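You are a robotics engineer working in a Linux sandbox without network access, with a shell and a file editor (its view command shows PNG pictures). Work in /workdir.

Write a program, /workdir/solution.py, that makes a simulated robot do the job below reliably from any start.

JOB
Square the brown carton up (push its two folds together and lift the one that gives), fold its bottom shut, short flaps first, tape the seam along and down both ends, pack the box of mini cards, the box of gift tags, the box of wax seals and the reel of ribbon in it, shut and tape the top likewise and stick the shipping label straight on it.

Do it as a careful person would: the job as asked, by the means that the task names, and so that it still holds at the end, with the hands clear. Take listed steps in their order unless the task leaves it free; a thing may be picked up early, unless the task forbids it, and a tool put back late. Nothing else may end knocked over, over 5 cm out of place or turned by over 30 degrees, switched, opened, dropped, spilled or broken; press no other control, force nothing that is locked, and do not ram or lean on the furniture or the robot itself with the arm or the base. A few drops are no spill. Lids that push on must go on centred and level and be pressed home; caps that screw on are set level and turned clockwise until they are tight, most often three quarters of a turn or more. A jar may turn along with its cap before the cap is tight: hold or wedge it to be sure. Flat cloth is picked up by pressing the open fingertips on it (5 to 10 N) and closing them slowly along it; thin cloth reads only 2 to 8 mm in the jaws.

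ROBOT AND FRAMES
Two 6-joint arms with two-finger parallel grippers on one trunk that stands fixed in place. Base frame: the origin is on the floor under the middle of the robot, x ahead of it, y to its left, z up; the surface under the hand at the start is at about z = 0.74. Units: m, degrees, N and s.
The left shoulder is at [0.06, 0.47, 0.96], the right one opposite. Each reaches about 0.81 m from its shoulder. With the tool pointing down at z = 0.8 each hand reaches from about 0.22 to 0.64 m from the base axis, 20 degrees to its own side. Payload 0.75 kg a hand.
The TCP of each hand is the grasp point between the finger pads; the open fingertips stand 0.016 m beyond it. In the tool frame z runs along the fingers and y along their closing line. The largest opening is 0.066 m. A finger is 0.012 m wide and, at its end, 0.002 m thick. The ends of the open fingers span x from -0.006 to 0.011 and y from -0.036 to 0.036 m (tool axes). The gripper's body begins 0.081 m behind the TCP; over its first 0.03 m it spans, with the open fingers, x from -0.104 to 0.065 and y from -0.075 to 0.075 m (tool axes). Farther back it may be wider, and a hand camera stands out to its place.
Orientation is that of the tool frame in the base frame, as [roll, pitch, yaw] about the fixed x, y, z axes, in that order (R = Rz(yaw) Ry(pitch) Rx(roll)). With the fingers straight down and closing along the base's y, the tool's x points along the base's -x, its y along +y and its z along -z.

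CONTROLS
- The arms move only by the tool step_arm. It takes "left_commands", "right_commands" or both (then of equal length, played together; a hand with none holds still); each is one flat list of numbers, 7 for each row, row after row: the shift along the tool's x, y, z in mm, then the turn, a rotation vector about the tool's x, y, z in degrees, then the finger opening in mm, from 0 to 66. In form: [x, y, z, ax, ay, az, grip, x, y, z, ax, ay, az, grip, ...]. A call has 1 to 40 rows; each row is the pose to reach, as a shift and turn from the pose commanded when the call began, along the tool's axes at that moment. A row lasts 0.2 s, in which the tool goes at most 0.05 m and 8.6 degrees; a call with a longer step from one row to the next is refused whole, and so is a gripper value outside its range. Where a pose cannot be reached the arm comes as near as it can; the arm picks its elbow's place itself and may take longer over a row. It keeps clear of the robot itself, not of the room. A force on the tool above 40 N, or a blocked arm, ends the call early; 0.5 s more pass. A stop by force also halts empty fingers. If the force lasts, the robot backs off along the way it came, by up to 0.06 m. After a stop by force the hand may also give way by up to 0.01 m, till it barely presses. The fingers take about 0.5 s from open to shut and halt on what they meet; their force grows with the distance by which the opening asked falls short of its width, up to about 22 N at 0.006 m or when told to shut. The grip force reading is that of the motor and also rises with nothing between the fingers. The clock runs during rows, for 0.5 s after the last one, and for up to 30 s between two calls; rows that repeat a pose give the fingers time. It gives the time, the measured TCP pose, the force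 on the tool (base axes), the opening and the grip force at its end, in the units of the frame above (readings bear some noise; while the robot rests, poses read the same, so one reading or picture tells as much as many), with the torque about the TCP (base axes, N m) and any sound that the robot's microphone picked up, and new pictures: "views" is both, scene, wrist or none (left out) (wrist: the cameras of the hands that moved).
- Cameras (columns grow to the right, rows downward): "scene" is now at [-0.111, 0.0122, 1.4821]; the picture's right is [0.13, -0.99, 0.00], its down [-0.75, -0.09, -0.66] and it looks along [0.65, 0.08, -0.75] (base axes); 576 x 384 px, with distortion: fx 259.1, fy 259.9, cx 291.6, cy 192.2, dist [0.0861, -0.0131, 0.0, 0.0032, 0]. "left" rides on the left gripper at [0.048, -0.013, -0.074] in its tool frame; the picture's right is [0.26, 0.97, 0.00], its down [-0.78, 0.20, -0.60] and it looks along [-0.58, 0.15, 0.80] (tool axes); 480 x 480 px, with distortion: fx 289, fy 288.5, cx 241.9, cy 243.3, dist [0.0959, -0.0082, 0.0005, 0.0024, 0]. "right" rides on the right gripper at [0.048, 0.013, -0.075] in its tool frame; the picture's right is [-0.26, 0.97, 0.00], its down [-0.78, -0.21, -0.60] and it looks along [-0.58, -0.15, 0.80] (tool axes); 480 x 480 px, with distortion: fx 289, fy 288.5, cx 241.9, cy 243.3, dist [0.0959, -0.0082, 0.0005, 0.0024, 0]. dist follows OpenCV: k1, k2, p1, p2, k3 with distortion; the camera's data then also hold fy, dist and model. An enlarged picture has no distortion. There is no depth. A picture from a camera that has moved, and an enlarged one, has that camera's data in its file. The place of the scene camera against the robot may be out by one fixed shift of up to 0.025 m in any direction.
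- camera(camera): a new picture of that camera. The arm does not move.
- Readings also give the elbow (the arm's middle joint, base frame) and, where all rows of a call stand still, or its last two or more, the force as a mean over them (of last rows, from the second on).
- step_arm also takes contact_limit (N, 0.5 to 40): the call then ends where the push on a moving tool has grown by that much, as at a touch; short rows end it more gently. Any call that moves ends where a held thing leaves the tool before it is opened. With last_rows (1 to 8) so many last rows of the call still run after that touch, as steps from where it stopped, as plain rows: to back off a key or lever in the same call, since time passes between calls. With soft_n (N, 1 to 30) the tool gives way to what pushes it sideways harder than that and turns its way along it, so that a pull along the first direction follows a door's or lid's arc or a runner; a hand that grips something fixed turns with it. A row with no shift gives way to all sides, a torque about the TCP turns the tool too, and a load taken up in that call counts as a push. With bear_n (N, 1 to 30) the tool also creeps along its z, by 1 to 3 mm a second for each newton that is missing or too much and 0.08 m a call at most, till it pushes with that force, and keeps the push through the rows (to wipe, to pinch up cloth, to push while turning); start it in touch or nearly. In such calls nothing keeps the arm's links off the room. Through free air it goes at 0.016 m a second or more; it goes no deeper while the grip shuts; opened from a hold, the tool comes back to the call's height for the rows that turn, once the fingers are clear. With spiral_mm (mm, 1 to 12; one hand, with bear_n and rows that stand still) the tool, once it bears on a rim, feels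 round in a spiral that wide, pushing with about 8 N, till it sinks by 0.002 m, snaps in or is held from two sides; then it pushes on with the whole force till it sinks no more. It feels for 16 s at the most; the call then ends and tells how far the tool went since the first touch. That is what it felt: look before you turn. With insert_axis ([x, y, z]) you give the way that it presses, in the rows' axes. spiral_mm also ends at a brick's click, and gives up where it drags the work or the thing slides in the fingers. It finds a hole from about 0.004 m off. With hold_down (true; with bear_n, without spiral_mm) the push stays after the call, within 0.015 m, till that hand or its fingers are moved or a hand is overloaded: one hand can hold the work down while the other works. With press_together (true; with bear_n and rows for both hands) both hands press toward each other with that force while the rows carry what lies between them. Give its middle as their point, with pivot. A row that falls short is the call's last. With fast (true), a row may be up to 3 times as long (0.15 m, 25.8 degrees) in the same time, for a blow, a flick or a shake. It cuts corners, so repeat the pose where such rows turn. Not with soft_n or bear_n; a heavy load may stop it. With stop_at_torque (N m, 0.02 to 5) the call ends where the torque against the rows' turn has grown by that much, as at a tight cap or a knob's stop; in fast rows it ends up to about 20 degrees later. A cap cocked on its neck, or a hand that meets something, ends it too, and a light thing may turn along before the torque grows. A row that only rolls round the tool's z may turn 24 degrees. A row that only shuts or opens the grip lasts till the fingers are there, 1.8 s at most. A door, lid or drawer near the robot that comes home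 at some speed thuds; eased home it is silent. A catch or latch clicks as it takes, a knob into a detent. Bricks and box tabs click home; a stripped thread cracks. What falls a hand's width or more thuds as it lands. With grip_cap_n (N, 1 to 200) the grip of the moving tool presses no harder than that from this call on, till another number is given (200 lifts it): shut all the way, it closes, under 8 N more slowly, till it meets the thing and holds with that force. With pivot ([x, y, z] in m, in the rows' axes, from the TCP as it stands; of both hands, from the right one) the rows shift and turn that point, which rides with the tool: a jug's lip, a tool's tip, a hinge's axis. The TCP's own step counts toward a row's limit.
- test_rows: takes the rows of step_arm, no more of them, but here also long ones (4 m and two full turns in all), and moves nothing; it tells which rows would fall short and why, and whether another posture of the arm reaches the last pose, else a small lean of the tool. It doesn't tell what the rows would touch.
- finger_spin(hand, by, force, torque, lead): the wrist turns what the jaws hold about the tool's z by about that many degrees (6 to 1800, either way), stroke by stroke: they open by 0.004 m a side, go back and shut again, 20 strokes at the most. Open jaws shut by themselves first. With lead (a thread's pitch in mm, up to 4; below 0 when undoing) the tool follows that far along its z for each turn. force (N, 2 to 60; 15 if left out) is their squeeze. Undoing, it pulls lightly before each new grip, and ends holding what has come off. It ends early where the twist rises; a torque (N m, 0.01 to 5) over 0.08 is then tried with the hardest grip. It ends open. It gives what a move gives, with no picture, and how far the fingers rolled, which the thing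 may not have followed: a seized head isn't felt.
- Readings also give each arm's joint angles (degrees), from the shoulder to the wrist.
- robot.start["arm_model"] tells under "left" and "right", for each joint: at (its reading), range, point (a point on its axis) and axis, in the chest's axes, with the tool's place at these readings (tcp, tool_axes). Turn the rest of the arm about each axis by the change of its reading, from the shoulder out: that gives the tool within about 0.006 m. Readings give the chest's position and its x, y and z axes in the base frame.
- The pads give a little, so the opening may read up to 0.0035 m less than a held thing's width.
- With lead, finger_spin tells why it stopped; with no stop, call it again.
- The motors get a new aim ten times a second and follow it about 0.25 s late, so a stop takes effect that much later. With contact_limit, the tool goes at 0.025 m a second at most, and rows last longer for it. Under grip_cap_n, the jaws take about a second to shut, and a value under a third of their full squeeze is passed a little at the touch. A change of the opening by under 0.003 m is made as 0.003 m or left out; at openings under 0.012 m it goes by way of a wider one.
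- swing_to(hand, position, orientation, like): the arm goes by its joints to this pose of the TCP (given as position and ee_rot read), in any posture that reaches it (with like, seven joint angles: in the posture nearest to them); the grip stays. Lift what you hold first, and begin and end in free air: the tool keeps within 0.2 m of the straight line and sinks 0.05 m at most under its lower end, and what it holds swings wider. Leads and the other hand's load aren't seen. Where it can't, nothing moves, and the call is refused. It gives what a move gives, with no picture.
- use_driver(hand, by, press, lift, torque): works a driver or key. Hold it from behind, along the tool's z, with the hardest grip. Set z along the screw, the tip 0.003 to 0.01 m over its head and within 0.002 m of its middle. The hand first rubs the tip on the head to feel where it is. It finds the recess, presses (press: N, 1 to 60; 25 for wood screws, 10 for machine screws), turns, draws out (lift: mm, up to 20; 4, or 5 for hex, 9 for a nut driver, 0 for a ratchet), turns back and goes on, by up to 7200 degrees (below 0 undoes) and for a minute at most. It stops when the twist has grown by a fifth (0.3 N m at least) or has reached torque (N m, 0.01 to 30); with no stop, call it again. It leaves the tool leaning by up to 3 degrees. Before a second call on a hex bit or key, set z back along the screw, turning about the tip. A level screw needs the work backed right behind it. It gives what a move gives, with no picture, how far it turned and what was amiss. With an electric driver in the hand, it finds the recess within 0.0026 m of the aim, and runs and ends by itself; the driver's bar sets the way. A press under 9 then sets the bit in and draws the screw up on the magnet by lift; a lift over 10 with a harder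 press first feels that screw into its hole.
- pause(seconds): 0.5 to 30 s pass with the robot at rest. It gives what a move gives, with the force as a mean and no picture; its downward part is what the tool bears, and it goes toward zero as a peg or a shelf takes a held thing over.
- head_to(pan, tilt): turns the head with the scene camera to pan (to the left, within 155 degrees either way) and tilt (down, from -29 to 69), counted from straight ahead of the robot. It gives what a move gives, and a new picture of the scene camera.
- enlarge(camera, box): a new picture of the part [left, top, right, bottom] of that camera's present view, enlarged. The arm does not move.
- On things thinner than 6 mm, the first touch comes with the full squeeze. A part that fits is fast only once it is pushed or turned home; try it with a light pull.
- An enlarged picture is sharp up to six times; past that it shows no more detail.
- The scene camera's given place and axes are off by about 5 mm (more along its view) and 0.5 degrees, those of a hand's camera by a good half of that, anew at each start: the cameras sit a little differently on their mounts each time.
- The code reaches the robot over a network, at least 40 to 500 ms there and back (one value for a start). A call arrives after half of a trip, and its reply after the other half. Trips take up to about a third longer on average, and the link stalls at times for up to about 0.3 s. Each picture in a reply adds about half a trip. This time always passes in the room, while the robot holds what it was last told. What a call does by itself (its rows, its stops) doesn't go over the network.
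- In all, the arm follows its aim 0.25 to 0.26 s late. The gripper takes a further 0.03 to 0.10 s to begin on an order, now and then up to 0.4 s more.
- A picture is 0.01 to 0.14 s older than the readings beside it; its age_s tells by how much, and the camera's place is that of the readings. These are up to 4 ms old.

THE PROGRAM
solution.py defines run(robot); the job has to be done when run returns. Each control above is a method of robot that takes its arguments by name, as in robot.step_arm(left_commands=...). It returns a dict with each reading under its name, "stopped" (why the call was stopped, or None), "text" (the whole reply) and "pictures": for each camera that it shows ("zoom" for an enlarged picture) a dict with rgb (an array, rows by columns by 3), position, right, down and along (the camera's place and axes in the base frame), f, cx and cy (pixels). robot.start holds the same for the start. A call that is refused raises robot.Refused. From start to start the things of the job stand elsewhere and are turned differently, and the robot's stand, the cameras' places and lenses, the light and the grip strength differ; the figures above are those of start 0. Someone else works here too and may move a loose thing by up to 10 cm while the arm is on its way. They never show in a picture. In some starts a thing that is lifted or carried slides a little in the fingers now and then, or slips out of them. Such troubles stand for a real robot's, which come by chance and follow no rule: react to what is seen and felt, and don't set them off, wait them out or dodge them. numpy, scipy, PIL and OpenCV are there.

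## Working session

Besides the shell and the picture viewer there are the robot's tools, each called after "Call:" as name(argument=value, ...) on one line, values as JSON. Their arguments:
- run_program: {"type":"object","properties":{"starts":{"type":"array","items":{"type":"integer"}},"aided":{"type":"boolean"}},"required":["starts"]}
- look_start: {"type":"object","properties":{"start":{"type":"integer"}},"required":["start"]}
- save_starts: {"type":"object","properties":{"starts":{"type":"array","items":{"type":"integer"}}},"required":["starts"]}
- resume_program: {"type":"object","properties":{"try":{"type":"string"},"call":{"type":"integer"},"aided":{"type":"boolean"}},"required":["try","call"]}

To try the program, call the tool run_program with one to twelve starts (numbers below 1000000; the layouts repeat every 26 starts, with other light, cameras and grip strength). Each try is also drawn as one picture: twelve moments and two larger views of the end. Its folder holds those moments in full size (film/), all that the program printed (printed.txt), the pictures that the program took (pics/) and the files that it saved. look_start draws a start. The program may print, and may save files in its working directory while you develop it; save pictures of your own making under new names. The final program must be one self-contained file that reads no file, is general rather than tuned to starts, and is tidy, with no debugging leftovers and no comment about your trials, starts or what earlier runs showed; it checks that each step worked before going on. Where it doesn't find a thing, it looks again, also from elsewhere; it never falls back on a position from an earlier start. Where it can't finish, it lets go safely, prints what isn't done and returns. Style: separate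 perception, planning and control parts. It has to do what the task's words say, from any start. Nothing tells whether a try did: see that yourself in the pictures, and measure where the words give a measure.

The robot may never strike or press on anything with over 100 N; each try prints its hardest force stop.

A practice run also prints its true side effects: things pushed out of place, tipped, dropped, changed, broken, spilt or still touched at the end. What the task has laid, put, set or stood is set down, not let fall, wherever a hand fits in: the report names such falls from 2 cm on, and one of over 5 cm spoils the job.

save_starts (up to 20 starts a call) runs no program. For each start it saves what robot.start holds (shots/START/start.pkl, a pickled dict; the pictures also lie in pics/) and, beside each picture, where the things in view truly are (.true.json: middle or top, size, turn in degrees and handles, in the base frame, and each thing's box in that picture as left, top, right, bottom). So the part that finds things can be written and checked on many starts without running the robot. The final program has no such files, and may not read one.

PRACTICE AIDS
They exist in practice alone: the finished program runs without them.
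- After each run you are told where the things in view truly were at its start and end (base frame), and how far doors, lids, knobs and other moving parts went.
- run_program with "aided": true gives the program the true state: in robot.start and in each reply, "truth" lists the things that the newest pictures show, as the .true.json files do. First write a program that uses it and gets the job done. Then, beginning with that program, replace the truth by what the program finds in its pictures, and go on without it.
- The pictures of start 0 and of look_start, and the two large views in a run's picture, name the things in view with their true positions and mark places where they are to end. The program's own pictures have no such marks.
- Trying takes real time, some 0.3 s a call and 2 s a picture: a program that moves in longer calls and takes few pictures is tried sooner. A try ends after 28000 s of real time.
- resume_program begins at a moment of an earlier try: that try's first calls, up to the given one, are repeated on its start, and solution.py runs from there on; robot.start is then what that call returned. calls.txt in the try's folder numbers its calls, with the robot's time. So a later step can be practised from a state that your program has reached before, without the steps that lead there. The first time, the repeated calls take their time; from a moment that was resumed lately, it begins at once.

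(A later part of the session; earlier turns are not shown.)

Call:
run_program(starts=[78,79,80,81,82,83,84,85,86,87,88,100], aided=true)

```text
start 78: the program ran to its end; ended at 1238 s after 647 calls; force stops 0; side effects: none; picture: runs/099_start78/film.png
truly, at the start (base frame, m): brown carton middle [0.319, -0.035, 0.741], turned -62.0 degrees; box of mini cards middle [0.415, 0.158, 0.757], turned 94.0 degrees; brown carton inside top [0.279, -0.056, 0.813], turned -62.0 degrees; box of gift tags middle [0.316, 0.251, 0.754], turned 62.0 degrees; box of wax seals middle [0.575, 0.158, 0.755], turned -81.0 degrees; reel of ribbon middle [0.528, -0.03, 0.754], turned -16.0 degrees; shipping label middle [0.63, -0.294, 0.815], turned -82.0 degrees; brown carton back wall middle [0.383, -0.159, 0.75], turned to 178.0 degrees (shut 90.0, open 0.0); brown carton back bottom flap middle [0.308, -0.199, 0.75], turned to 0.0 degrees (shut 90.0, open 0.0); brown carton back top flap middle [0.459, -0.12, 0.75], turned to 0.0 degrees (shut 90.0, open 0.0); brown carton front bottom flap middle [0.243, -0.075, 0.741], turned to 0.0 degrees (shut 90.0, open 0.0); brown carton left wall middle [0.305, -0.008, 0.747], turned to 2.0 degrees (shut 90.0, open 0.0); brown carton front top flap middle [0.394, 0.004, 0.741], turned to 0.0 degrees (shut 90.0, open 0.0); brown carton left bottom flap middle [0.232, -0.047, 0.747], turned to 0.0 degrees (shut 90.0, open 0.0); brown carton left top flap middle [0.377, 0.03, 0.747], turned to 0.0 degrees (shut 90.0, open 0.0); blue tape gun middle [0.465, -0.467, 0.769], turned 10.0 degrees
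truly, at the end (base frame, m): brown carton middle [0.424, -0.018, 0.791], turned -47.0 degrees; reel of ribbon middle [0.356, -0.091, 0.791], turned -90.0 degrees; shipping label middle [0.347, -0.094, 0.843], turned 44.0 degrees; blue tape gun middle [0.465, -0.475, 0.769], turned 11.0 degrees; brown carton back top flap middle [0.349, -0.095, 0.841], turned to 90.1 degrees (shut 90.0, open 0.0); pack of tissue paper middle [0.485, 0.4, 0.748], turned 2.0 degrees; brown carton right top flap middle [0.418, -0.118, 0.838], turned to 90.1 degrees (shut 90.0, open 0.0); brown carton back wall middle [0.323, -0.119, 0.791], turned to 92.2 degrees (shut 90.0, open 0.0)
truly, parts that move: brown carton back wall turns from 90 (shut) to 0 (open) degrees: 178 at the start, 45 to 178 on the way, 92.2 at the end; brown carton back bottom flap turns from 90 (shut) to 0 (open) degrees: 0 at the start, -10.1 to 90.4 on the way, 90.1 at the end; brown carton back top flap turns from 90 (shut) to 0 (open) degrees: 0 at the start, -106.9 to 90.4 on the way, 90.1 at the end; brown carton front bottom flap turns from 90 (shut) to 0 (open) degrees: 0 at the start, 0 to 90.5 on the way, 90 at the end; brown carton left wall turns from 90 (shut) to 0 (open) degrees: 2 at the start, 2 to 135 on the way, 87.8 at the end; brown carton front top flap turns from 90 (shut) to 0 (open) degrees: 0 at the start, -117.6 to 90.4 on the way, 90.3 at the end; brown carton left bottom flap turns from 90 (shut) to 0 (open) degrees: 0 at the start, 0 to 164.5 on the way, 89.7 at the end; brown carton left top flap turns from 90 (shut) to 0 (open) degrees: 0 at the start, -71.1 to 161 on the way, 91.6 at the end

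start 79: the program ran to its end; ended at 1396 s after 679 calls; force stops 0; side effects: none; picture: runs/099_start79/film.png
truly, at the start (base frame, m): brown carton middle [0.387, -0.173, 0.741], turned -99.0 degrees; box of mini cards middle [0.333, 0.106, 0.757], turned -104.0 degrees; brown carton inside top [0.343, -0.166, 0.813], turned -99.0 degrees; box of gift tags middle [0.486, 0.183, 0.754], turned 73.0 degrees; box of wax seals middle [0.543, 0.057, 0.755], turned 40.0 degrees; reel of ribbon middle [0.389, 0.003, 0.754], turned 98.0 degrees; shipping label middle [0.75, -0.328, 0.815], turned -80.0 degrees; brown carton back wall middle [0.365, -0.311, 0.75], turned to 178.0 degrees (shut 90.0, open 0.0); brown carton back top flap middle [0.45, -0.324, 0.75], turned to 0.0 degrees (shut 90.0, open 0.0); brown carton back bottom flap middle [0.281, -0.298, 0.75], turned to 0.0 degrees (shut 90.0, open 0.0); brown carton front top flap middle [0.471, -0.186, 0.741], turned to 0.0 degrees (shut 90.0, open 0.0); brown carton left wall middle [0.391, -0.143, 0.747], turned to 2.0 degrees (shut 90.0, open 0.0); blue tape gun middle [0.433, -0.503, 0.769], turned 9.0 degrees; brown carton left top flap middle [0.472, -0.156, 0.747], turned to 0.0 degrees (shut 90.0, open 0.0); brown carton front bottom flap middle [0.302, -0.16, 0.741], turned to 0.0 degrees (shut 90.0, open 0.0); brown carton left bottom flap middle [0.31, -0.131, 0.747], turned to 0.0 degrees (shut 90.0, open 0.0)
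truly, at the end (base frame, m): brown carton middle [0.425, 0.006, 0.791], turned -51.0 degrees; reel of ribbon middle [0.351, -0.073, 0.791], turned -161.0 degrees; shipping label middle [0.348, -0.064, 0.843], turned 40.0 degrees; blue tape gun middle [0.433, -0.507, 0.769], turned 9.0 degrees; brown carton back top flap middle [0.346, -0.067, 0.841], turned to 90.1 degrees (shut 90.0, open 0.0); brown carton right top flap middle [0.412, -0.094, 0.836], turned to 92.3 degrees (shut 90.0, open 0.0)
truly, parts that move: brown carton back wall turns from 90 (shut) to 0 (open) degrees: 178 at the start, 45 to 178 on the way, 92.8 at the end; brown carton back top flap turns from 90 (shut) to 0 (open) degrees: 0 at the start, -108.2 to 90.5 on the way, 90.1 at the end; brown carton back bottom flap turns from 90 (shut) to 0 (open) degrees: 0 at the start, -9.2 to 90.4 on the way, 90 at the end; brown carton front top flap turns from 90 (shut) to 0 (open) degrees: 0 at the start, -107 to 90.4 on the way, 90.3 at the end; brown carton left wall turns from 90 (shut) to 0 (open) degrees: 2 at the start, 2 to 135 on the way, 87.2 at the end; brown carton left top flap turns from 90 (shut) to 0 (open) degrees: 0 at the start, -64.5 to 159.7 on the way, 91.9 at the end; brown carton front bottom flap turns from 90 (shut) to 0 (open) degrees: 0 at the start, 0 to 90.5 on the way, 90.1 at the end; brown carton left bottom flap turns from 90 (shut) to 0 (open) degrees: 0 at the start, 0 to 162.3 on the way, 89.7 at the end

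start 80: the program ran to its end; ended at 1200 s after 618 calls; force stops 0; side effects: none; picture: runs/099_start80/film.png
truly, at the start (base frame, m): brown carton middle [0.431, -0.012, 0.741], turned -78.0 degrees; box of mini cards middle [0.506, 0.183, 0.757], turned 76.0 degrees; brown carton inside top [0.387, -0.021, 0.813], turned -78.0 degrees; box of gift tags middle [0.63, 0.075, 0.754], turned 83.0 degrees; box of wax seals middle [0.334, 0.332, 0.755], turned 154.0 degrees; reel of ribbon middle [0.564, 0.314, 0.754], turned -2.0 degrees; shipping label middle [0.729, -0.285, 0.815], turned -64.0 degrees; brown carton back bottom flap middle [0.377, -0.167, 0.75], turned to 0.0 degrees (shut 90.0, open 0.0); brown carton front bottom flap middle [0.347, -0.03, 0.741], turned to 0.0 degrees (shut 90.0, open 0.0); brown carton left bottom flap middle [0.344, 0.0, 0.747], turned to 0.0 degrees (shut 90.0, open 0.0); brown carton back wall middle [0.461, -0.148, 0.75], turned to 178.0 degrees (shut 90.0, open 0.0); brown carton left wall middle [0.424, 0.018, 0.747], turned to 2.0 degrees (shut 90.0, open 0.0); brown carton back top flap middle [0.544, -0.13, 0.75], turned to 0.0 degrees (shut 90.0, open 0.0); brown carton front top flap middle [0.514, 0.007, 0.741], turned to 0.0 degrees (shut 90.0, open 0.0); brown carton left top flap middle [0.504, 0.035, 0.747], turned to 0.0 degrees (shut 90.0, open 0.0); blue tape gun middle [0.466, -0.328, 0.769], turned 13.0 degrees
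truly, at the end (base frame, m): brown carton middle [0.428, -0.003, 0.791], turned -50.0 degrees; reel of ribbon middle [0.356, -0.077, 0.791], turned -114.0 degrees; shipping label middle [0.345, -0.069, 0.843], turned 41.0 degrees; blue tape gun middle [0.46, -0.333, 0.769], turned 14.0 degrees; brown carton back top flap middle [0.349, -0.077, 0.841], turned to 90.1 degrees (shut 90.0, open 0.0); brown carton right top flap middle [0.416, -0.103, 0.838], turned to 90.0 degrees (shut 90.0, open 0.0); pack of tissue paper middle [0.535, 0.45, 0.748], turned 2.0 degrees
truly, parts that move: brown carton back bottom flap turns from 90 (shut) to 0 (open) degrees: 0 at the start, -9.4 to 90.4 on the way, 90 at the end; brown carton front bottom flap turns from 90 (shut) to 0 (open) degrees: 0 at the start, 0 to 90.4 on the way, 90 at the end; brown carton left bottom flap turns from 90 (shut) to 0 (open) degrees: 0 at the start, 0 to 159.4 on the way, 89.7 at the end; brown carton back wall turns from 90 (shut) to 0 (open) degrees: 178 at the start, 45 to 178 on the way, 92.8 at the end; brown carton left wall turns from 90 (shut) to 0 (open) degrees: 2 at the start, 2 to 135 on the way, 87.2 at the end; brown carton back top flap turns from 90 (shut) to 0 (open) degrees: 0 at the start, -110.5 to 90.4 on the way, 90.1 at the end; brown carton front top flap turns from 90 (shut) to 0 (open) degrees: 0 at the start, -107.6 to 90.4 on the way, 90.3 at the end; brown carton left top flap turns from 90 (shut) to 0 (open) degrees: 0 at the start, -63.7 to 159.7 on the way, 91.7 at the end

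start 81: the program ran to its end; ended at 1223 s after 627 calls; force stops 0; side effects: none; picture: runs/099_start81/film.png
truly, at the start (base frame, m): brown carton middle [0.387, -0.062, 0.741], turned -58.0 degrees; box of mini cards middle [0.629, -0.114, 0.757], turned -98.0 degrees; brown carton inside top [0.349, -0.086, 0.813], turned -58.0 degrees; box of gift tags middle [0.316, 0.131, 0.754], turned -94.0 degrees; box of wax seals middle [0.459, 0.201, 0.755], turned -14.0 degrees; reel of ribbon middle [0.507, 0.106, 0.754], turned 3.0 degrees; shipping label middle [0.685, -0.349, 0.815], turned -103.0 degrees; brown carton left top flap middle [0.44, 0.007, 0.747], turned to 0.0 degrees (shut 90.0, open 0.0); brown carton left wall middle [0.371, -0.037, 0.747], turned to 2.0 degrees (shut 90.0, open 0.0); brown carton front top flap middle [0.459, -0.017, 0.741], turned to 0.0 degrees (shut 90.0, open 0.0); brown carton left bottom flap middle [0.302, -0.08, 0.747], turned to 0.0 degrees (shut 90.0, open 0.0); brown carton front bottom flap middle [0.315, -0.108, 0.741], turned to 0.0 degrees (shut 90.0, open 0.0); brown carton back bottom flap middle [0.389, -0.226, 0.75], turned to 0.0 degrees (shut 90.0, open 0.0); brown carton back wall middle [0.462, -0.181, 0.75], turned to 178.0 degrees (shut 90.0, open 0.0); brown carton back top flap middle [0.534, -0.135, 0.75], turned to 0.0 degrees (shut 90.0, open 0.0); pack of tissue paper middle [0.535, 0.35, 0.748], turned 2.0 degrees
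truly, at the end (base frame, m): brown carton middle [0.42, 0.0, 0.791], turned -50.0 degrees; reel of ribbon middle [0.342, -0.072, 0.791], turned 164.0 degrees; shipping label middle [0.337, -0.072, 0.843], turned 40.0 degrees; brown carton back top flap middle [0.341, -0.073, 0.841], turned to 90.1 degrees (shut 90.0, open 0.0); brown carton right top flap middle [0.408, -0.1, 0.838], turned to 90.0 degrees (shut 90.0, open 0.0); blue tape gun middle [0.509, -0.529, 0.769], turned 1.0 degrees
truly, parts that move: brown carton left top flap turns from 90 (shut) to 0 (open) degrees: 0 at the start, -65.3 to 157.1 on the way, 90 at the end; brown carton left wall turns from 90 (shut) to 0 (open) degrees: 2 at the start, 2 to 135 on the way, 87.5 at the end; brown carton front top flap turns from 90 (shut) to 0 (open) degrees: 0 at the start, -105.9 to 90.3 on the way, 90.3 at the end; brown carton left bottom flap turns from 90 (shut) to 0 (open) degrees: 0 at the start, 0 to 162.4 on the way, 89.7 at the end; brown carton front bottom flap turns from 90 (shut) to 0 (open) degrees: 0 at the start, 0 to 90.4 on the way, 90 at the end; brown carton back bottom flap turns from 90 (shut) to 0 (open) degrees: 0 at the start, -9.1 to 90.4 on the way, 90.1 at the end; brown carton back wall turns from 90 (shut) to 0 (open) degrees: 178 at the start, 45 to 178 on the way, 92.5 at the end; brown carton back top flap turns from 90 (shut) to 0 (open) degrees: 0 at the start, -96.4 to 90.4 on the way, 90.1 at the end

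start 82: the program ran to its end; ended at 1414 s after 670 calls; force stops 0; side effects: none; picture: runs/099_start82/film.png
truly, at the start (base frame, m): brown carton middle [0.36, -0.062, 0.741], turned -78.0 degrees; box of mini cards middle [0.35, 0.122, 0.757], turned -110.0 degrees; brown carton inside top [0.317, -0.072, 0.813], turned -78.0 degrees; box of gift tags middle [0.534, 0.011, 0.754], turned -109.0 degrees; box of wax seals middle [0.411, 0.257, 0.755], turned -23.0 degrees; reel of ribbon middle [0.468, 0.152, 0.754], turned 36.0 degrees; shipping label middle [0.605, -0.26, 0.815], turned -87.0 degrees; brown carton back wall middle [0.39, -0.199, 0.75], turned to 178.0 degrees (shut 90.0, open 0.0); brown carton back bottom flap middle [0.307, -0.217, 0.75], turned to 0.0 degrees (shut 90.0, open 0.0); brown carton back top flap middle [0.474, -0.181, 0.75], turned to 0.0 degrees (shut 90.0, open 0.0); brown carton left wall middle [0.354, -0.033, 0.747], turned to 2.0 degrees (shut 90.0, open 0.0); brown carton left top flap middle [0.434, -0.015, 0.747], turned to 0.0 degrees (shut 90.0, open 0.0); brown carton front bottom flap middle [0.277, -0.081, 0.741], turned to 0.0 degrees (shut 90.0, open 0.0); brown carton left bottom flap middle [0.273, -0.051, 0.747], turned to 0.0 degrees (shut 90.0, open 0.0); brown carton front top flap middle [0.443, -0.044, 0.741], turned to 0.0 degrees (shut 90.0, open 0.0); label feeder middle [0.638, -0.258, 0.777], turned -87.0 degrees
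truly, at the end (base frame, m): brown carton middle [0.429, -0.009, 0.791], turned -50.0 degrees; reel of ribbon middle [0.358, -0.079, 0.791], turned 17.0 degrees; shipping label middle [0.349, -0.077, 0.843], turned 40.0 degrees; brown carton back top flap middle [0.351, -0.082, 0.841], turned to 90.0 degrees (shut 90.0, open 0.0); blue tape gun middle [0.509, -0.476, 0.769], turned 3.0 degrees; brown carton right top flap middle [0.417, -0.109, 0.837], turned to 90.7 degrees (shut 90.0, open 0.0); brown carton back wall middle [0.323, -0.105, 0.791], turned to 92.8 degrees (shut 90.0, open 0.0); pack of tissue paper middle [0.534, 0.4, 0.748], turned 2.0 degrees
truly, parts that move: brown carton back wall turns from 90 (shut) to 0 (open) degrees: 178 at the start, 45 to 178 on the way, 92.8 at the end; brown carton back bottom flap turns from 90 (shut) to 0 (open) degrees: 0 at the start, -9 to 90.4 on the way, 90 at the end; brown carton back top flap turns from 90 (shut) to 0 (open) degrees: 0 at the start, -108.1 to 90.4 on the way, 90 at the end; brown carton left wall turns from 90 (shut) to 0 (open) degrees: 2 at the start, 2 to 135 on the way, 87.2 at the end; brown carton left top flap turns from 90 (shut) to 0 (open) degrees: 0 at the start, -66.5 to 156.4 on the way, 91.8 at the end; brown carton front bottom flap turns from 90 (shut) to 0 (open) degrees: 0 at the start, 0 to 90.5 on the way, 90 at the end; brown carton left bottom flap turns from 90 (shut) to 0 (open) degrees: 0 at the start, 0 to 161 on the way, 89.7 at the end; brown carton front top flap turns from 90 (shut) to 0 (open) degrees: 0 at the start, -107.8 to 90.4 on the way, 90.3 at the end

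start 83: the program ran to its end; ended at 1154 s after 614 calls; force stops 0; side effects: none; picture: runs/099_start83/film.png
truly, at the start (base frame, m): brown carton middle [0.365, -0.058, 0.741], turned -94.0 degrees; box of mini cards middle [0.387, 0.144, 0.757], turned -2.0 degrees; brown carton inside top [0.32, -0.055, 0.813], turned -94.0 degrees; box of gift tags middle [0.351, 0.258, 0.754], turned 112.0 degrees; box of wax seals middle [0.589, 0.007, 0.755], turned -1.0 degrees; reel of ribbon middle [0.567, 0.216, 0.754], turned 12.0 degrees; shipping label middle [0.636, -0.347, 0.815], turned -68.0 degrees; brown carton back wall middle [0.356, -0.197, 0.75], turned to 178.0 degrees (shut 90.0, open 0.0); brown carton back bottom flap middle [0.271, -0.192, 0.75], turned to 0.0 degrees (shut 90.0, open 0.0); brown carton front bottom flap middle [0.28, -0.052, 0.741], turned to 0.0 degrees (shut 90.0, open 0.0); brown carton back top flap middle [0.441, -0.203, 0.75], turned to 0.0 degrees (shut 90.0, open 0.0); brown carton left wall middle [0.367, -0.028, 0.747], turned to 2.0 degrees (shut 90.0, open 0.0); brown carton left bottom flap middle [0.285, -0.023, 0.747], turned to 0.0 degrees (shut 90.0, open 0.0); brown carton front top flap middle [0.45, -0.063, 0.741], turned to 0.0 degrees (shut 90.0, open 0.0); brown carton left top flap middle [0.449, -0.033, 0.747], turned to 0.0 degrees (shut 90.0, open 0.0); blue tape gun middle [0.411, -0.404, 0.769], turned 1.0 degrees
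truly, at the end (base frame, m): brown carton middle [0.428, -0.001, 0.791], turned -51.0 degrees; reel of ribbon middle [0.352, -0.074, 0.791], turned -97.0 degrees; shipping label middle [0.341, -0.069, 0.843], turned 41.0 degrees; blue tape gun middle [0.401, -0.408, 0.769], turned 3.0 degrees; pack of tissue paper middle [0.485, 0.4, 0.748], turned 2.0 degrees; brown carton back top flap middle [0.346, -0.072, 0.841], turned to 90.2 degrees (shut 90.0, open 0.0); brown carton right top flap middle [0.415, -0.099, 0.837], turned to 91.9 degrees (shut 90.0, open 0.0)
truly, parts that move: brown carton back wall turns from 90 (shut) to 0 (open) degrees: 178 at the start, 45 to 178 on the way, 91.2 at the end; brown carton back bottom flap turns from 90 (shut) to 0 (open) degrees: 0 at the start, -8.7 to 90.6 on the way, 90 at the end; brown carton front bottom flap turns from 90 (shut) to 0 (open) degrees: 0 at the start, 0 to 90.8 on the way, 90 at the end; brown carton back top flap turns from 90 (shut) to 0 (open) degrees: 0 at the start, -110 to 90.7 on the way, 90.2 at the end; brown carton left wall turns from 90 (shut) to 0 (open) degrees: 2 at the start, 2 to 135 on the way, 88.8 at the end; brown carton left bottom flap turns from 90 (shut) to 0 (open) degrees: 0 at the start, 0 to 161.7 on the way, 89.8 at the end; brown carton front top flap turns from 90 (shut) to 0 (open) degrees: 0 at the start, -104 to 90.6 on the way, 90.5 at the end; brown carton left top flap turns from 90 (shut) to 0 (open) degrees: 0 at the start, -63.2 to 157.4 on the way, 93.2 at the end

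start 84: the program ran to its end; ended at 2656 s after 1376 calls; force stops 0; side effects: none; picture: runs/099_start84/film.png
truly, at the start (base frame, m): brown carton middle [0.377, -0.032, 0.741], turned 100.0 degrees; box of mini cards middle [0.584, 0.299, 0.757], turned -97.0 degrees; brown carton inside top [0.421, -0.024, 0.813], turned 100.0 degrees; box of gift tags middle [0.339, 0.308, 0.754], turned 127.0 degrees; box of wax seals middle [0.468, 0.273, 0.755], turned -109.0 degrees; reel of ribbon middle [0.545, 0.146, 0.754], turned 1.0 degrees; shipping label middle [0.499, -0.265, 0.815], turned -79.0 degrees; brown carton back wall middle [0.352, 0.106, 0.75], turned to 178.0 degrees (shut 90.0, open 0.0); brown carton back bottom flap middle [0.436, 0.121, 0.75], turned to 0.0 degrees (shut 90.0, open 0.0); brown carton back top flap middle [0.268, 0.091, 0.75], turned to 0.0 degrees (shut 90.0, open 0.0); brown carton left top flap middle [0.301, -0.076, 0.747], turned to 0.0 degrees (shut 90.0, open 0.0); brown carton left wall middle [0.382, -0.062, 0.747], turned to 2.0 degrees (shut 90.0, open 0.0); brown carton front top flap middle [0.293, -0.047, 0.741], turned to 0.0 degrees (shut 90.0, open 0.0); brown carton left bottom flap middle [0.463, -0.047, 0.747], turned to 0.0 degrees (shut 90.0, open 0.0); brown carton front bottom flap middle [0.461, -0.017, 0.741], turned to 0.0 degrees (shut 90.0, open 0.0); pack of tissue paper middle [0.485, 0.45, 0.748], turned 2.0 degrees
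truly, at the end (base frame, m): brown carton middle [0.428, -0.006, 0.791], turned -49.0 degrees; reel of ribbon middle [0.357, -0.089, 0.79], turned -14.0 degrees; shipping label middle [0.347, -0.079, 0.843], turned 41.0 degrees; blue tape gun middle [0.456, -0.423, 0.769], turned 6.0 degrees; pack of tissue paper middle [0.485, 0.45, 0.748], turned 2.0 degrees; brown carton back top flap middle [0.351, -0.081, 0.841], turned to 90.1 degrees (shut 90.0, open 0.0); pack of backing boards middle [0.45, -0.595, 0.749], turned -2.0 degrees; brown carton right top flap middle [0.418, -0.106, 0.838], turned to 90.0 degrees (shut 90.0, open 0.0); brown carton back wall middle [0.324, -0.105, 0.791], turned to 92.8 degrees (shut 90.0, open 0.0)
truly, parts that move: brown carton back wall turns from 90 (shut) to 0 (open) degrees: 178 at the start, 45 to 178 on the way, 92.8 at the end; brown carton back bottom flap turns from 90 (shut) to 0 (open) degrees: 0 at the start, -9.5 to 90.4 on the way, 90 at the end; brown carton back top flap turns from 90 (shut) to 0 (open) degrees: 0 at the start, -106.7 to 90.4 on the way, 90.1 at the end; brown carton left top flap turns from 90 (shut) to 0 (open) degrees: 0 at the start, -66.6 to 161.4 on the way, 90.2 at the end; brown carton left wall turns from 90 (shut) to 0 (open) degrees: 2 at the start, 2 to 135 on the way, 87.2 at the end; brown carton front top flap turns from 90 (shut) to 0 (open) degrees: 0 at the start, -112.6 to 90.4 on the way, 90.3 at the end; brown carton left bottom flap turns from 90 (shut) to 0 (open) degrees: 0 at the start, 0 to 160.2 on the way, 89.7 at the end; brown carton front bottom flap turns from 90 (shut) to 0 (open) degrees: 0 at the start, -0.7 to 90.4 on the way, 90.1 at the end

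start 85: the program ran to its end; ended at 1036 s after 573 calls; force stops 0; side effects: none; picture: runs/099_start85/film.png
truly, at the start (base frame, m): brown carton middle [0.356, 0.004, 0.741], turned -72.0 degrees; box of mini cards middle [0.376, 0.352, 0.757], turned -80.0 degrees; brown carton inside top [0.314, -0.01, 0.813], turned -72.0 degrees; box of gift tags middle [0.461, 0.294, 0.754], turned -86.0 degrees; box of wax seals middle [0.586, 0.317, 0.755], turned 143.0 degrees; reel of ribbon middle [0.383, 0.209, 0.754], turned 164.0 degrees; shipping label middle [0.673, -0.206, 0.815], turned -83.0 degrees; pack of tissue paper middle [0.485, 0.5, 0.748], turned 2.0 degrees; brown carton left bottom flap middle [0.269, 0.007, 0.747], turned to 0.0 degrees (shut 90.0, open 0.0); brown carton front bottom flap middle [0.275, -0.023, 0.741], turned to 0.0 degrees (shut 90.0, open 0.0); brown carton left wall middle [0.346, 0.033, 0.747], turned to 2.0 degrees (shut 90.0, open 0.0); brown carton back bottom flap middle [0.319, -0.155, 0.75], turned to 0.0 degrees (shut 90.0, open 0.0); brown carton back wall middle [0.4, -0.128, 0.75], turned to 178.0 degrees (shut 90.0, open 0.0); brown carton left top flap middle [0.424, 0.059, 0.747], turned to 0.0 degrees (shut 90.0, open 0.0); brown carton front top flap middle [0.437, 0.032, 0.741], turned to 0.0 degrees (shut 90.0, open 0.0); brown carton back top flap middle [0.481, -0.101, 0.75], turned to 0.0 degrees (shut 90.0, open 0.0)
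truly, at the end (base frame, m): brown carton middle [0.435, 0.098, 0.791], turned -21.0 degrees; box of gift tags middle [0.453, 0.014, 0.76], turned -114.0 degrees; box of wax seals middle [0.431, 0.056, 0.792], turned -111.0 degrees; reel of ribbon middle [0.404, -0.004, 0.791], turned 117.0 degrees; shipping label middle [0.673, -0.206, 0.815], turned -83.0 degrees; blue tape gun middle [0.406, -0.325, 0.769], turned 4.0 degrees; pack of backing boards middle [0.45, -0.545, 0.749], turned -2.0 degrees; pack of tissue paper middle [0.485, 0.5, 0.748], turned 2.0 degrees
truly, parts that move: brown carton left bottom flap turns from 90 (shut) to 0 (open) degrees: 0 at the start, 0 to 159.3 on the way, 89.7 at the end; brown carton front bottom flap turns from 90 (shut) to 0 (open) degrees: 0 at the start, 0 to 90.4 on the way, 90 at the end; brown carton left wall turns from 90 (shut) to 0 (open) degrees: 2 at the start, 2 to 135 on the way, 88.1 at the end; brown carton back bottom flap turns from 90 (shut) to 0 (open) degrees: 0 at the start, -7.2 to 90.4 on the way, 90 at the end; brown carton back wall turns from 90 (shut) to 0 (open) degrees: 178 at the start, 45 to 178 on the way, 91.9 at the end; brown carton left top flap turns from 90 (shut) to 0 (open) degrees: 0 at the start, -65.9 to 159.1 on the way, 90.8 at the end; brown carton front top flap turns from 90 (shut) to 0 (open) degrees: 0 at the start, -103.8 to 90.4 on the way, 48 at the end; brown carton back top flap turns from 90 (shut) to 0 (open) degrees: 0 at the start, -96.8 to 90.4 on the way, 50.9 at the end

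start 86: the program ran to its end; ended at 1231 s after 653 calls; force stops 0; side effects: none; picture: runs/099_start86/film.png
truly, at the start (base frame, m): box of mini cards middle [0.468, 0.119, 0.757], turned -113.0 degrees; brown carton inside top [0.395, -0.05, 0.813], turned -90.0 degrees; box of gift tags middle [0.343, 0.236, 0.754], turned -122.0 degrees; box of wax seals middle [0.499, 0.228, 0.755], turned -17.0 degrees; reel of ribbon middle [0.606, 0.195, 0.754], turned 108.0 degrees; shipping label middle [0.648, -0.32, 0.815], turned -90.0 degrees; pack of tissue paper middle [0.535, 0.4, 0.748], turned 2.0 degrees; brown carton back bottom flap middle [0.355, -0.19, 0.75], turned to 0.0 degrees (shut 90.0, open 0.0); brown carton front bottom flap middle [0.355, -0.05, 0.741], turned to 0.0 degrees (shut 90.0, open 0.0); brown carton left bottom flap middle [0.358, -0.02, 0.747], turned to 0.0 degrees (shut 90.0, open 0.0); brown carton back wall middle [0.44, -0.19, 0.75], turned to 178.0 degrees (shut 90.0, open 0.0); brown carton left wall middle [0.44, -0.02, 0.747], turned to 2.0 degrees (shut 90.0, open 0.0); brown carton back top flap middle [0.525, -0.19, 0.75], turned to 0.0 degrees (shut 90.0, open 0.0); brown carton left top flap middle [0.522, -0.02, 0.747], turned to 0.0 degrees (shut 90.0, open 0.0); brown carton front top flap middle [0.525, -0.05, 0.741], turned to 0.0 degrees (shut 90.0, open 0.0); carton leaflet middle [0.779, 0.03, 0.873], turned -90.0 degrees
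truly, at the end (base frame, m): brown carton middle [0.421, -0.001, 0.791], turned -49.0 degrees; reel of ribbon middle [0.348, -0.076, 0.791], turned -3.0 degrees; shipping label middle [0.341, -0.069, 0.843], turned 41.0 degrees; blue tape gun middle [0.467, -0.475, 0.769], turned 13.0 degrees; brown carton back top flap middle [0.34, -0.071, 0.841], turned to 90.7 degrees (shut 90.0, open 0.0); pack of tissue paper middle [0.535, 0.4, 0.748], turned 2.0 degrees
truly, parts that move: brown carton back bottom flap turns from 90 (shut) to 0 (open) degrees: 0 at the start, -9.4 to 90.7 on the way, 90 at the end; brown carton front bottom flap turns from 90 (shut) to 0 (open) degrees: 0 at the start, 0 to 90.7 on the way, 90 at the end; brown carton left bottom flap turns from 90 (shut) to 0 (open) degrees: 0 at the start, 0 to 163.2 on the way, 89.8 at the end; brown carton back wall turns from 90 (shut) to 0 (open) degrees: 178 at the start, 45 to 178 on the way, 90.1 at the end; brown carton left wall turns from 90 (shut) to 0 (open) degrees: 2 at the start, 2 to 135 on the way, 89.9 at the end; brown carton back top flap turns from 90 (shut) to 0 (open) degrees: 0 at the start, -110.6 to 91.1 on the way, 90.7 at the end; brown carton left top flap turns from 90 (shut) to 0 (open) degrees: 0 at the start, -64.7 to 158.9 on the way, 98.9 at the end; brown carton front top flap turns from 90 (shut) to 0 (open) degrees: 0 at the start, -106.4 to 91.1 on the way, 90.9 at the end

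start 87: the program ran to its end; ended at 1122 s after 633 calls; force stops 0; side effects: none; picture: runs/099_start87/film.png
truly, at the start (base frame, m): brown carton middle [0.472, 0.007, 0.741], turned -80.0 degrees; box of mini cards middle [0.378, 0.234, 0.757], turned -88.0 degrees; brown carton inside top [0.428, 0.0, 0.813], turned -80.0 degrees; box of gift tags middle [0.469, 0.345, 0.754], turned -128.0 degrees; box of wax seals middle [0.37, 0.419, 0.755], turned 40.0 degrees; reel of ribbon middle [0.664, 0.202, 0.754], turned 37.0 degrees; shipping label middle [0.69, -0.204, 0.815], turned -83.0 degrees; brown carton left bottom flap middle [0.386, 0.023, 0.747], turned to 0.0 degrees (shut 90.0, open 0.0); brown carton front bottom flap middle [0.388, -0.008, 0.741], turned to 0.0 degrees (shut 90.0, open 0.0); brown carton back bottom flap middle [0.412, -0.145, 0.75], turned to 0.0 degrees (shut 90.0, open 0.0); brown carton left wall middle [0.466, 0.037, 0.747], turned to 2.0 degrees (shut 90.0, open 0.0); brown carton back wall middle [0.496, -0.131, 0.75], turned to 178.0 degrees (shut 90.0, open 0.0); brown carton left top flap middle [0.547, 0.051, 0.747], turned to 0.0 degrees (shut 90.0, open 0.0); pack of tissue paper middle [0.585, 0.5, 0.748], turned 2.0 degrees; brown carton front top flap middle [0.556, 0.022, 0.741], turned to 0.0 degrees (shut 90.0, open 0.0); brown carton back top flap middle [0.58, -0.116, 0.75], turned to 0.0 degrees (shut 90.0, open 0.0)
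truly, at the end (base frame, m): brown carton middle [0.428, 0.01, 0.791], turned -50.0 degrees; reel of ribbon middle [0.352, -0.062, 0.792], turned -71.0 degrees; shipping label middle [0.347, -0.06, 0.843], turned 41.0 degrees; blue tape gun middle [0.481, -0.364, 0.769], turned 8.0 degrees; brown carton back top flap middle [0.35, -0.064, 0.841], turned to 90.0 degrees (shut 90.0, open 0.0); brown carton right top flap middle [0.416, -0.09, 0.838], turned to 90.0 degrees (shut 90.0, open 0.0)
truly, parts that move: brown carton left bottom flap turns from 90 (shut) to 0 (open) degrees: 0 at the start, 0 to 157.6 on the way, 89.7 at the end; brown carton front bottom flap turns from 90 (shut) to 0 (open) degrees: 0 at the start, 0 to 90.4 on the way, 90 at the end; brown carton back bottom flap turns from 90 (shut) to 0 (open) degrees: 0 at the start, -7.9 to 90.4 on the way, 90 at the end; brown carton left wall turns from 90 (shut) to 0 (open) degrees: 2 at the start, 2 to 135 on the way, 87.2 at the end; brown carton back wall turns from 90 (shut) to 0 (open) degrees: 178 at the start, 45 to 178 on the way, 92.8 at the end; brown carton left top flap turns from 90 (shut) to 0 (open) degrees: 0 at the start, -63.7 to 158.2 on the way, 90.8 at the end; brown carton front top flap turns from 90 (shut) to 0 (open) degrees: 0 at the start, -102.8 to 90.4 on the way, 90.3 at the end; brown carton back top flap turns from 90 (shut) to 0 (open) degrees: 0 at the start, -110.4 to 90.4 on the way, 90 at the end

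start 88: the program ran to its end; ended at 1296 s after 659 calls; force stops 0; side effects: none; picture: runs/099_start88/film.png
truly, at the start (base frame, m): brown carton middle [0.486, 0.057, 0.741], turned -105.0 degrees; box of mini cards middle [0.465, 0.256, 0.757], turned 178.0 degrees; brown carton inside top [0.443, 0.069, 0.813], turned -105.0 degrees; box of gift tags middle [0.465, 0.365, 0.754], turned -52.0 degrees; box of wax seals middle [0.593, 0.338, 0.755], turned 84.0 degrees; reel of ribbon middle [0.587, 0.23, 0.754], turned 47.0 degrees; shipping label middle [0.673, -0.165, 0.815], turned -84.0 degrees; brown carton back bottom flap middle [0.367, -0.055, 0.75], turned to 0.0 degrees (shut 90.0, open 0.0); brown carton left bottom flap middle [0.415, 0.108, 0.747], turned to 0.0 degrees (shut 90.0, open 0.0); brown carton back wall middle [0.45, -0.078, 0.75], turned to 178.0 degrees (shut 90.0, open 0.0); brown carton front bottom flap middle [0.404, 0.08, 0.741], turned to 0.0 degrees (shut 90.0, open 0.0); brown carton left wall middle [0.494, 0.086, 0.747], turned to 2.0 degrees (shut 90.0, open 0.0); brown carton back top flap middle [0.532, -0.1, 0.75], turned to 0.0 degrees (shut 90.0, open 0.0); brown carton front top flap middle [0.569, 0.035, 0.741], turned to 0.0 degrees (shut 90.0, open 0.0); brown carton left top flap middle [0.573, 0.065, 0.747], turned to 0.0 degrees (shut 90.0, open 0.0); pack of tissue paper middle [0.585, 0.55, 0.748], turned 2.0 degrees
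truly, at the end (base frame, m): brown carton middle [0.415, 0.027, 0.791], turned -51.0 degrees; reel of ribbon middle [0.336, -0.049, 0.791], turned -58.0 degrees; shipping label middle [0.327, -0.043, 0.843], turned 40.0 degrees
truly, parts that move: brown carton back bottom flap turns from 90 (shut) to 0 (open) degrees: 0 at the start, -9.6 to 90.4 on the way, 90 at the end; brown carton left bottom flap turns from 90 (shut) to 0 (open) degrees: 0 at the start, 0 to 155.7 on the way, 89.7 at the end; brown carton back wall turns from 90 (shut) to 0 (open) degrees: 178 at the start, 45 to 178 on the way, 92.8 at the end; brown carton front bottom flap turns from 90 (shut) to 0 (open) degrees: 0 at the start, 0 to 90.4 on the way, 90.1 at the end; brown carton left wall turns from 90 (shut) to 0 (open) degrees: 2 at the start, 2 to 135 on the way, 87.2 at the end; brown carton back top flap turns from 90 (shut) to 0 (open) degrees: 0 at the start, -96.7 to 90.4 on the way, 90 at the end; brown carton front top flap turns from 90 (shut) to 0 (open) degrees: 0 at the start, -107.6 to 90.4 on the way, 90.3 at the end; brown carton left top flap turns from 90 (shut) to 0 (open) degrees: 0 at the start, -66.1 to 157.1 on the way, 90 at the end

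start 100: the program ran to its end; ended at 1110 s after 599 calls; force stops 0; side effects: none; picture: runs/099_start100/film.png
truly, at the start (base frame, m): brown carton middle [0.438, 0.095, 0.741], turned -116.0 degrees; box of mini cards middle [0.588, 0.36, 0.757], turned -78.0 degrees; brown carton inside top [0.398, 0.114, 0.813], turned -116.0 degrees; box of gift tags middle [0.344, 0.415, 0.754], turned 163.0 degrees; box of wax seals middle [0.343, 0.29, 0.755], turned 140.0 degrees; reel of ribbon middle [0.48, 0.266, 0.754], turned 150.0 degrees; shipping label middle [0.609, -0.114, 0.815], turned -88.0 degrees; brown carton back bottom flap middle [0.3, 0.007, 0.75], turned to 0.0 degrees (shut 90.0, open 0.0); brown carton back wall middle [0.376, -0.031, 0.75], turned to 178.0 degrees (shut 90.0, open 0.0); brown carton front bottom flap middle [0.361, 0.132, 0.741], turned to 0.0 degrees (shut 90.0, open 0.0); brown carton left bottom flap middle [0.377, 0.158, 0.747], turned to 0.0 degrees (shut 90.0, open 0.0); brown carton back top flap middle [0.453, -0.068, 0.75], turned to 0.0 degrees (shut 90.0, open 0.0); brown carton left wall middle [0.451, 0.122, 0.747], turned to 2.0 degrees (shut 90.0, open 0.0); pack of tissue paper middle [0.485, 0.55, 0.748], turned 2.0 degrees; brown carton front top flap middle [0.515, 0.058, 0.741], turned to 0.0 degrees (shut 90.0, open 0.0); brown carton left top flap middle [0.525, 0.086, 0.747], turned to 0.0 degrees (shut 90.0, open 0.0)
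truly, at the end (base frame, m): brown carton middle [0.405, 0.131, 0.791], turned -52.0 degrees; reel of ribbon middle [0.333, 0.052, 0.791], turned 135.0 degrees; shipping label middle [0.322, 0.061, 0.843], turned 38.0 degrees; brown carton left top flap middle [0.311, 0.137, 0.837], turned to 90.8 degrees (shut 90.0, open 0.0); brown carton left wall middle [0.288, 0.164, 0.791], turned to 87.2 degrees (shut 90.0, open 0.0); blue tape gun middle [0.422, -0.3, 0.769], turned 4.0 degrees; pack of backing boards middle [0.45, -0.495, 0.749], turned -2.0 degrees; brown carton front top flap middle [0.377, 0.109, 0.841], turned to 90.3 degrees (shut 90.0, open 0.0); pack of tissue paper middle [0.485, 0.55, 0.748], turned 2.0 degrees
truly, parts that move: brown carton back bottom flap turns from 90 (shut) to 0 (open) degrees: 0 at the start, -8.5 to 90.4 on the way, 90 at the end; brown carton back wall turns from 90 (shut) to 0 (open) degrees: 178 at the start, 45 to 178 on the way, 92.8 at the end; brown carton front bottom flap turns from 90 (shut) to 0 (open) degrees: 0 at the start, 0 to 90.4 on the way, 90 at the end; brown carton left bottom flap turns from 90 (shut) to 0 (open) degrees: 0 at the start, 0 to 162.1 on the way, 89.7 at the end; brown carton back top flap turns from 90 (shut) to 0 (open) degrees: 0 at the start, -96.5 to 90.4 on the way, 90.1 at the end; brown carton left wall turns from 90 (shut) to 0 (open) degrees: 2 at the start, 2 to 135 on the way, 87.2 at the end; brown carton front top flap turns from 90 (shut) to 0 (open) degrees: 0 at the start, -107.9 to 90.4 on the way, 90.3 at the end; brown carton left top flap turns from 90 (shut) to 0 (open) degrees: 0 at the start, -66.9 to 159.7 on the way, 90.8 at the end
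```

```bash
cd /workdir; for s in 78 79 80 81 82 83 84 85 86 87 88 100; do echo -n "$s: "; grep -E "TROUBLE|FAILED|FLAW|^wall| leg |^stuck|REFUSED" runs/099_start$s/log.txt | cut -c1-150 | tr '\n' ';'; echo; done
```

```text
78: #300 leg 59.0 59.0;#605 leg 89.0 89.0;stuck 0.89709675 [-0.7, -37.9, 3.0] 0.0;wall 2540 s, sim 1237.6 calls 647;
79: #297 leg 57.0 59.0;#435 TROUBLE an arm was stopped: stopped in row 6 (left hand): the held thing left the tool ['<lambda>:1973', 'pack:1965', 'take:1481'];#567 TROUBLE an arm was stopped: stopped in row 5 (right hand): the held thing left the tool ['seal:1893', 'pick_gun:1791', 'go:1219'];#641 leg 89.0 89.0;stuck 0.80073667 [1.3, -33.6, 3.0] 0.0;wall 2511 s, sim 1395.2 calls 679;
80: #129 TROUBLE the fold does not rise ['stand_up:1644', 'square:1628', 'lift_fold:1572'];#300 leg 57.0 57.0;#581 leg 89.0 89.0;stuck 0.87244123 [-6.0, -35.6, 3.0] 1.000000000000007;wall 2243 s, sim 1198.9 calls 618;
81: #293 leg 61.0 59.0;#589 leg 89.0 89.0;stuck 0.8249605 [-0.1, -38.0, 3.0] 0.0;wall 2311 s, sim 1221.9 calls 627;
82: #279 leg 55.0 59.0;#628 leg 89.0 89.0;stuck 0.91190434 [-1.9, -34.3, 3.0] 0.0;wall 2567 s, sim 1412.7 calls 670;
83: #298 leg 61.0 57.0;  #327 swing_to REFUSED the robot refused a move (it found no way there; nothing moved);#576 leg 89.0 89.0;stuck 0.81647104 [-4.7, -39.8, 3.0] 1.0;wall 2247 s, sim 1153.2 calls 614;
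84: #309 TROUBLE no room could be made for the carton ['stand_up:1644', 'square:1627', 'make_room:1545'];#534 TROUBLE no room could be made for the carton ['stand_up:1644', 'square:1627', 'make_room:1545'];#560 TROUBLE the carton is not as it should be ['stand_up:1644', 'square:1628', 'lift_fold:1570'];#681 TROUBLE the carton is not as it should be ['stand_up:1644', 'square:1637', 'bend_creases:1601'];#841 leg 59.0 55.0;#1120 leg 9.0 89.0;#1179 TROUBLE the tape does not stick ['seal:1896', 'tape_near_end:1864'];#1268 leg 9.0 89.0;#1337 leg 9.0 89.0;FLAW the tape does not run down both ends;stuck 0.7962633 [-1.8, -39.1, 3.0] 0.0;wall 4899 s, sim 2655.1 calls 1376;
85: #284 leg 57.0 55.0;#570 TROUBLE the tape does not hold the flaps ['seal:1906'];#571 TROUBLE the carton is out of reach ['seal:1891', 'centre:1701', 'carry:1679'];#572 TROUBLE the carton is out of reach ['seal:1891', 'centre:1701', 'carry:1679'];FAILED Trouble('the carton is out of reach') ['run:1910', 'persist:1428', 'seal:1891', 'centre:1701', 'carry:1679'];wall 1952 s, sim 1028.7 calls 573;
86: #301 leg 63.0 57.0;#398 TROUBLE an arm was stopped: stopped in row 5 (left hand): the held thing left the tool ['<lambda>:1973', 'pack:1965', 'take:1481'];#614 leg 89.0 89.0;stuck 0.8784705 [-0.4, -36.0, 3.0] 0.0;wall 2306 s, sim 1230.5 calls 653;
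87: #115 TROUBLE the fold does not rise ['stand_up:1644', 'square:1628', 'lift_fold:1572'];#286 leg 59.0 57.0;#520 TROUBLE an arm was stopped: stopped in row 6 (right hand): the held thing left the tool ['seal:1893', 'pick_gun:1791', 'go:1219'];#595 leg 89.0 89.0;stuck 0.8455839 [-2.9, -37.2, 3.0] 1.000000000000007;wall 2211 s, sim 1121.2 calls 633;
88: #95 TROUBLE the fold does not rise ['stand_up:1644', 'square:1628', 'lift_fold:1572'];#136 TROUBLE the carton is not as it should be ['stand_up:1644', 'square:1628', 'lift_fold:1570'];#313 leg 59.0 57.0;  #349 swing_to REFUSED the robot refused a move (it found no way there; nothing moved);#605 leg 89.0 89.0;stuck 0.8653411 [-5.6, -41.4, 3.0] 0.0;wall 2504 s, sim 1294.9 calls 659;
100: #266 leg 57.0 55.0;#545 leg 89.0 89.0;stuck 0.8547691 [-0.6, -39.1, 3.0] -0.9999999999999929;wall 2117 s, sim 1109.7 calls 599;
```

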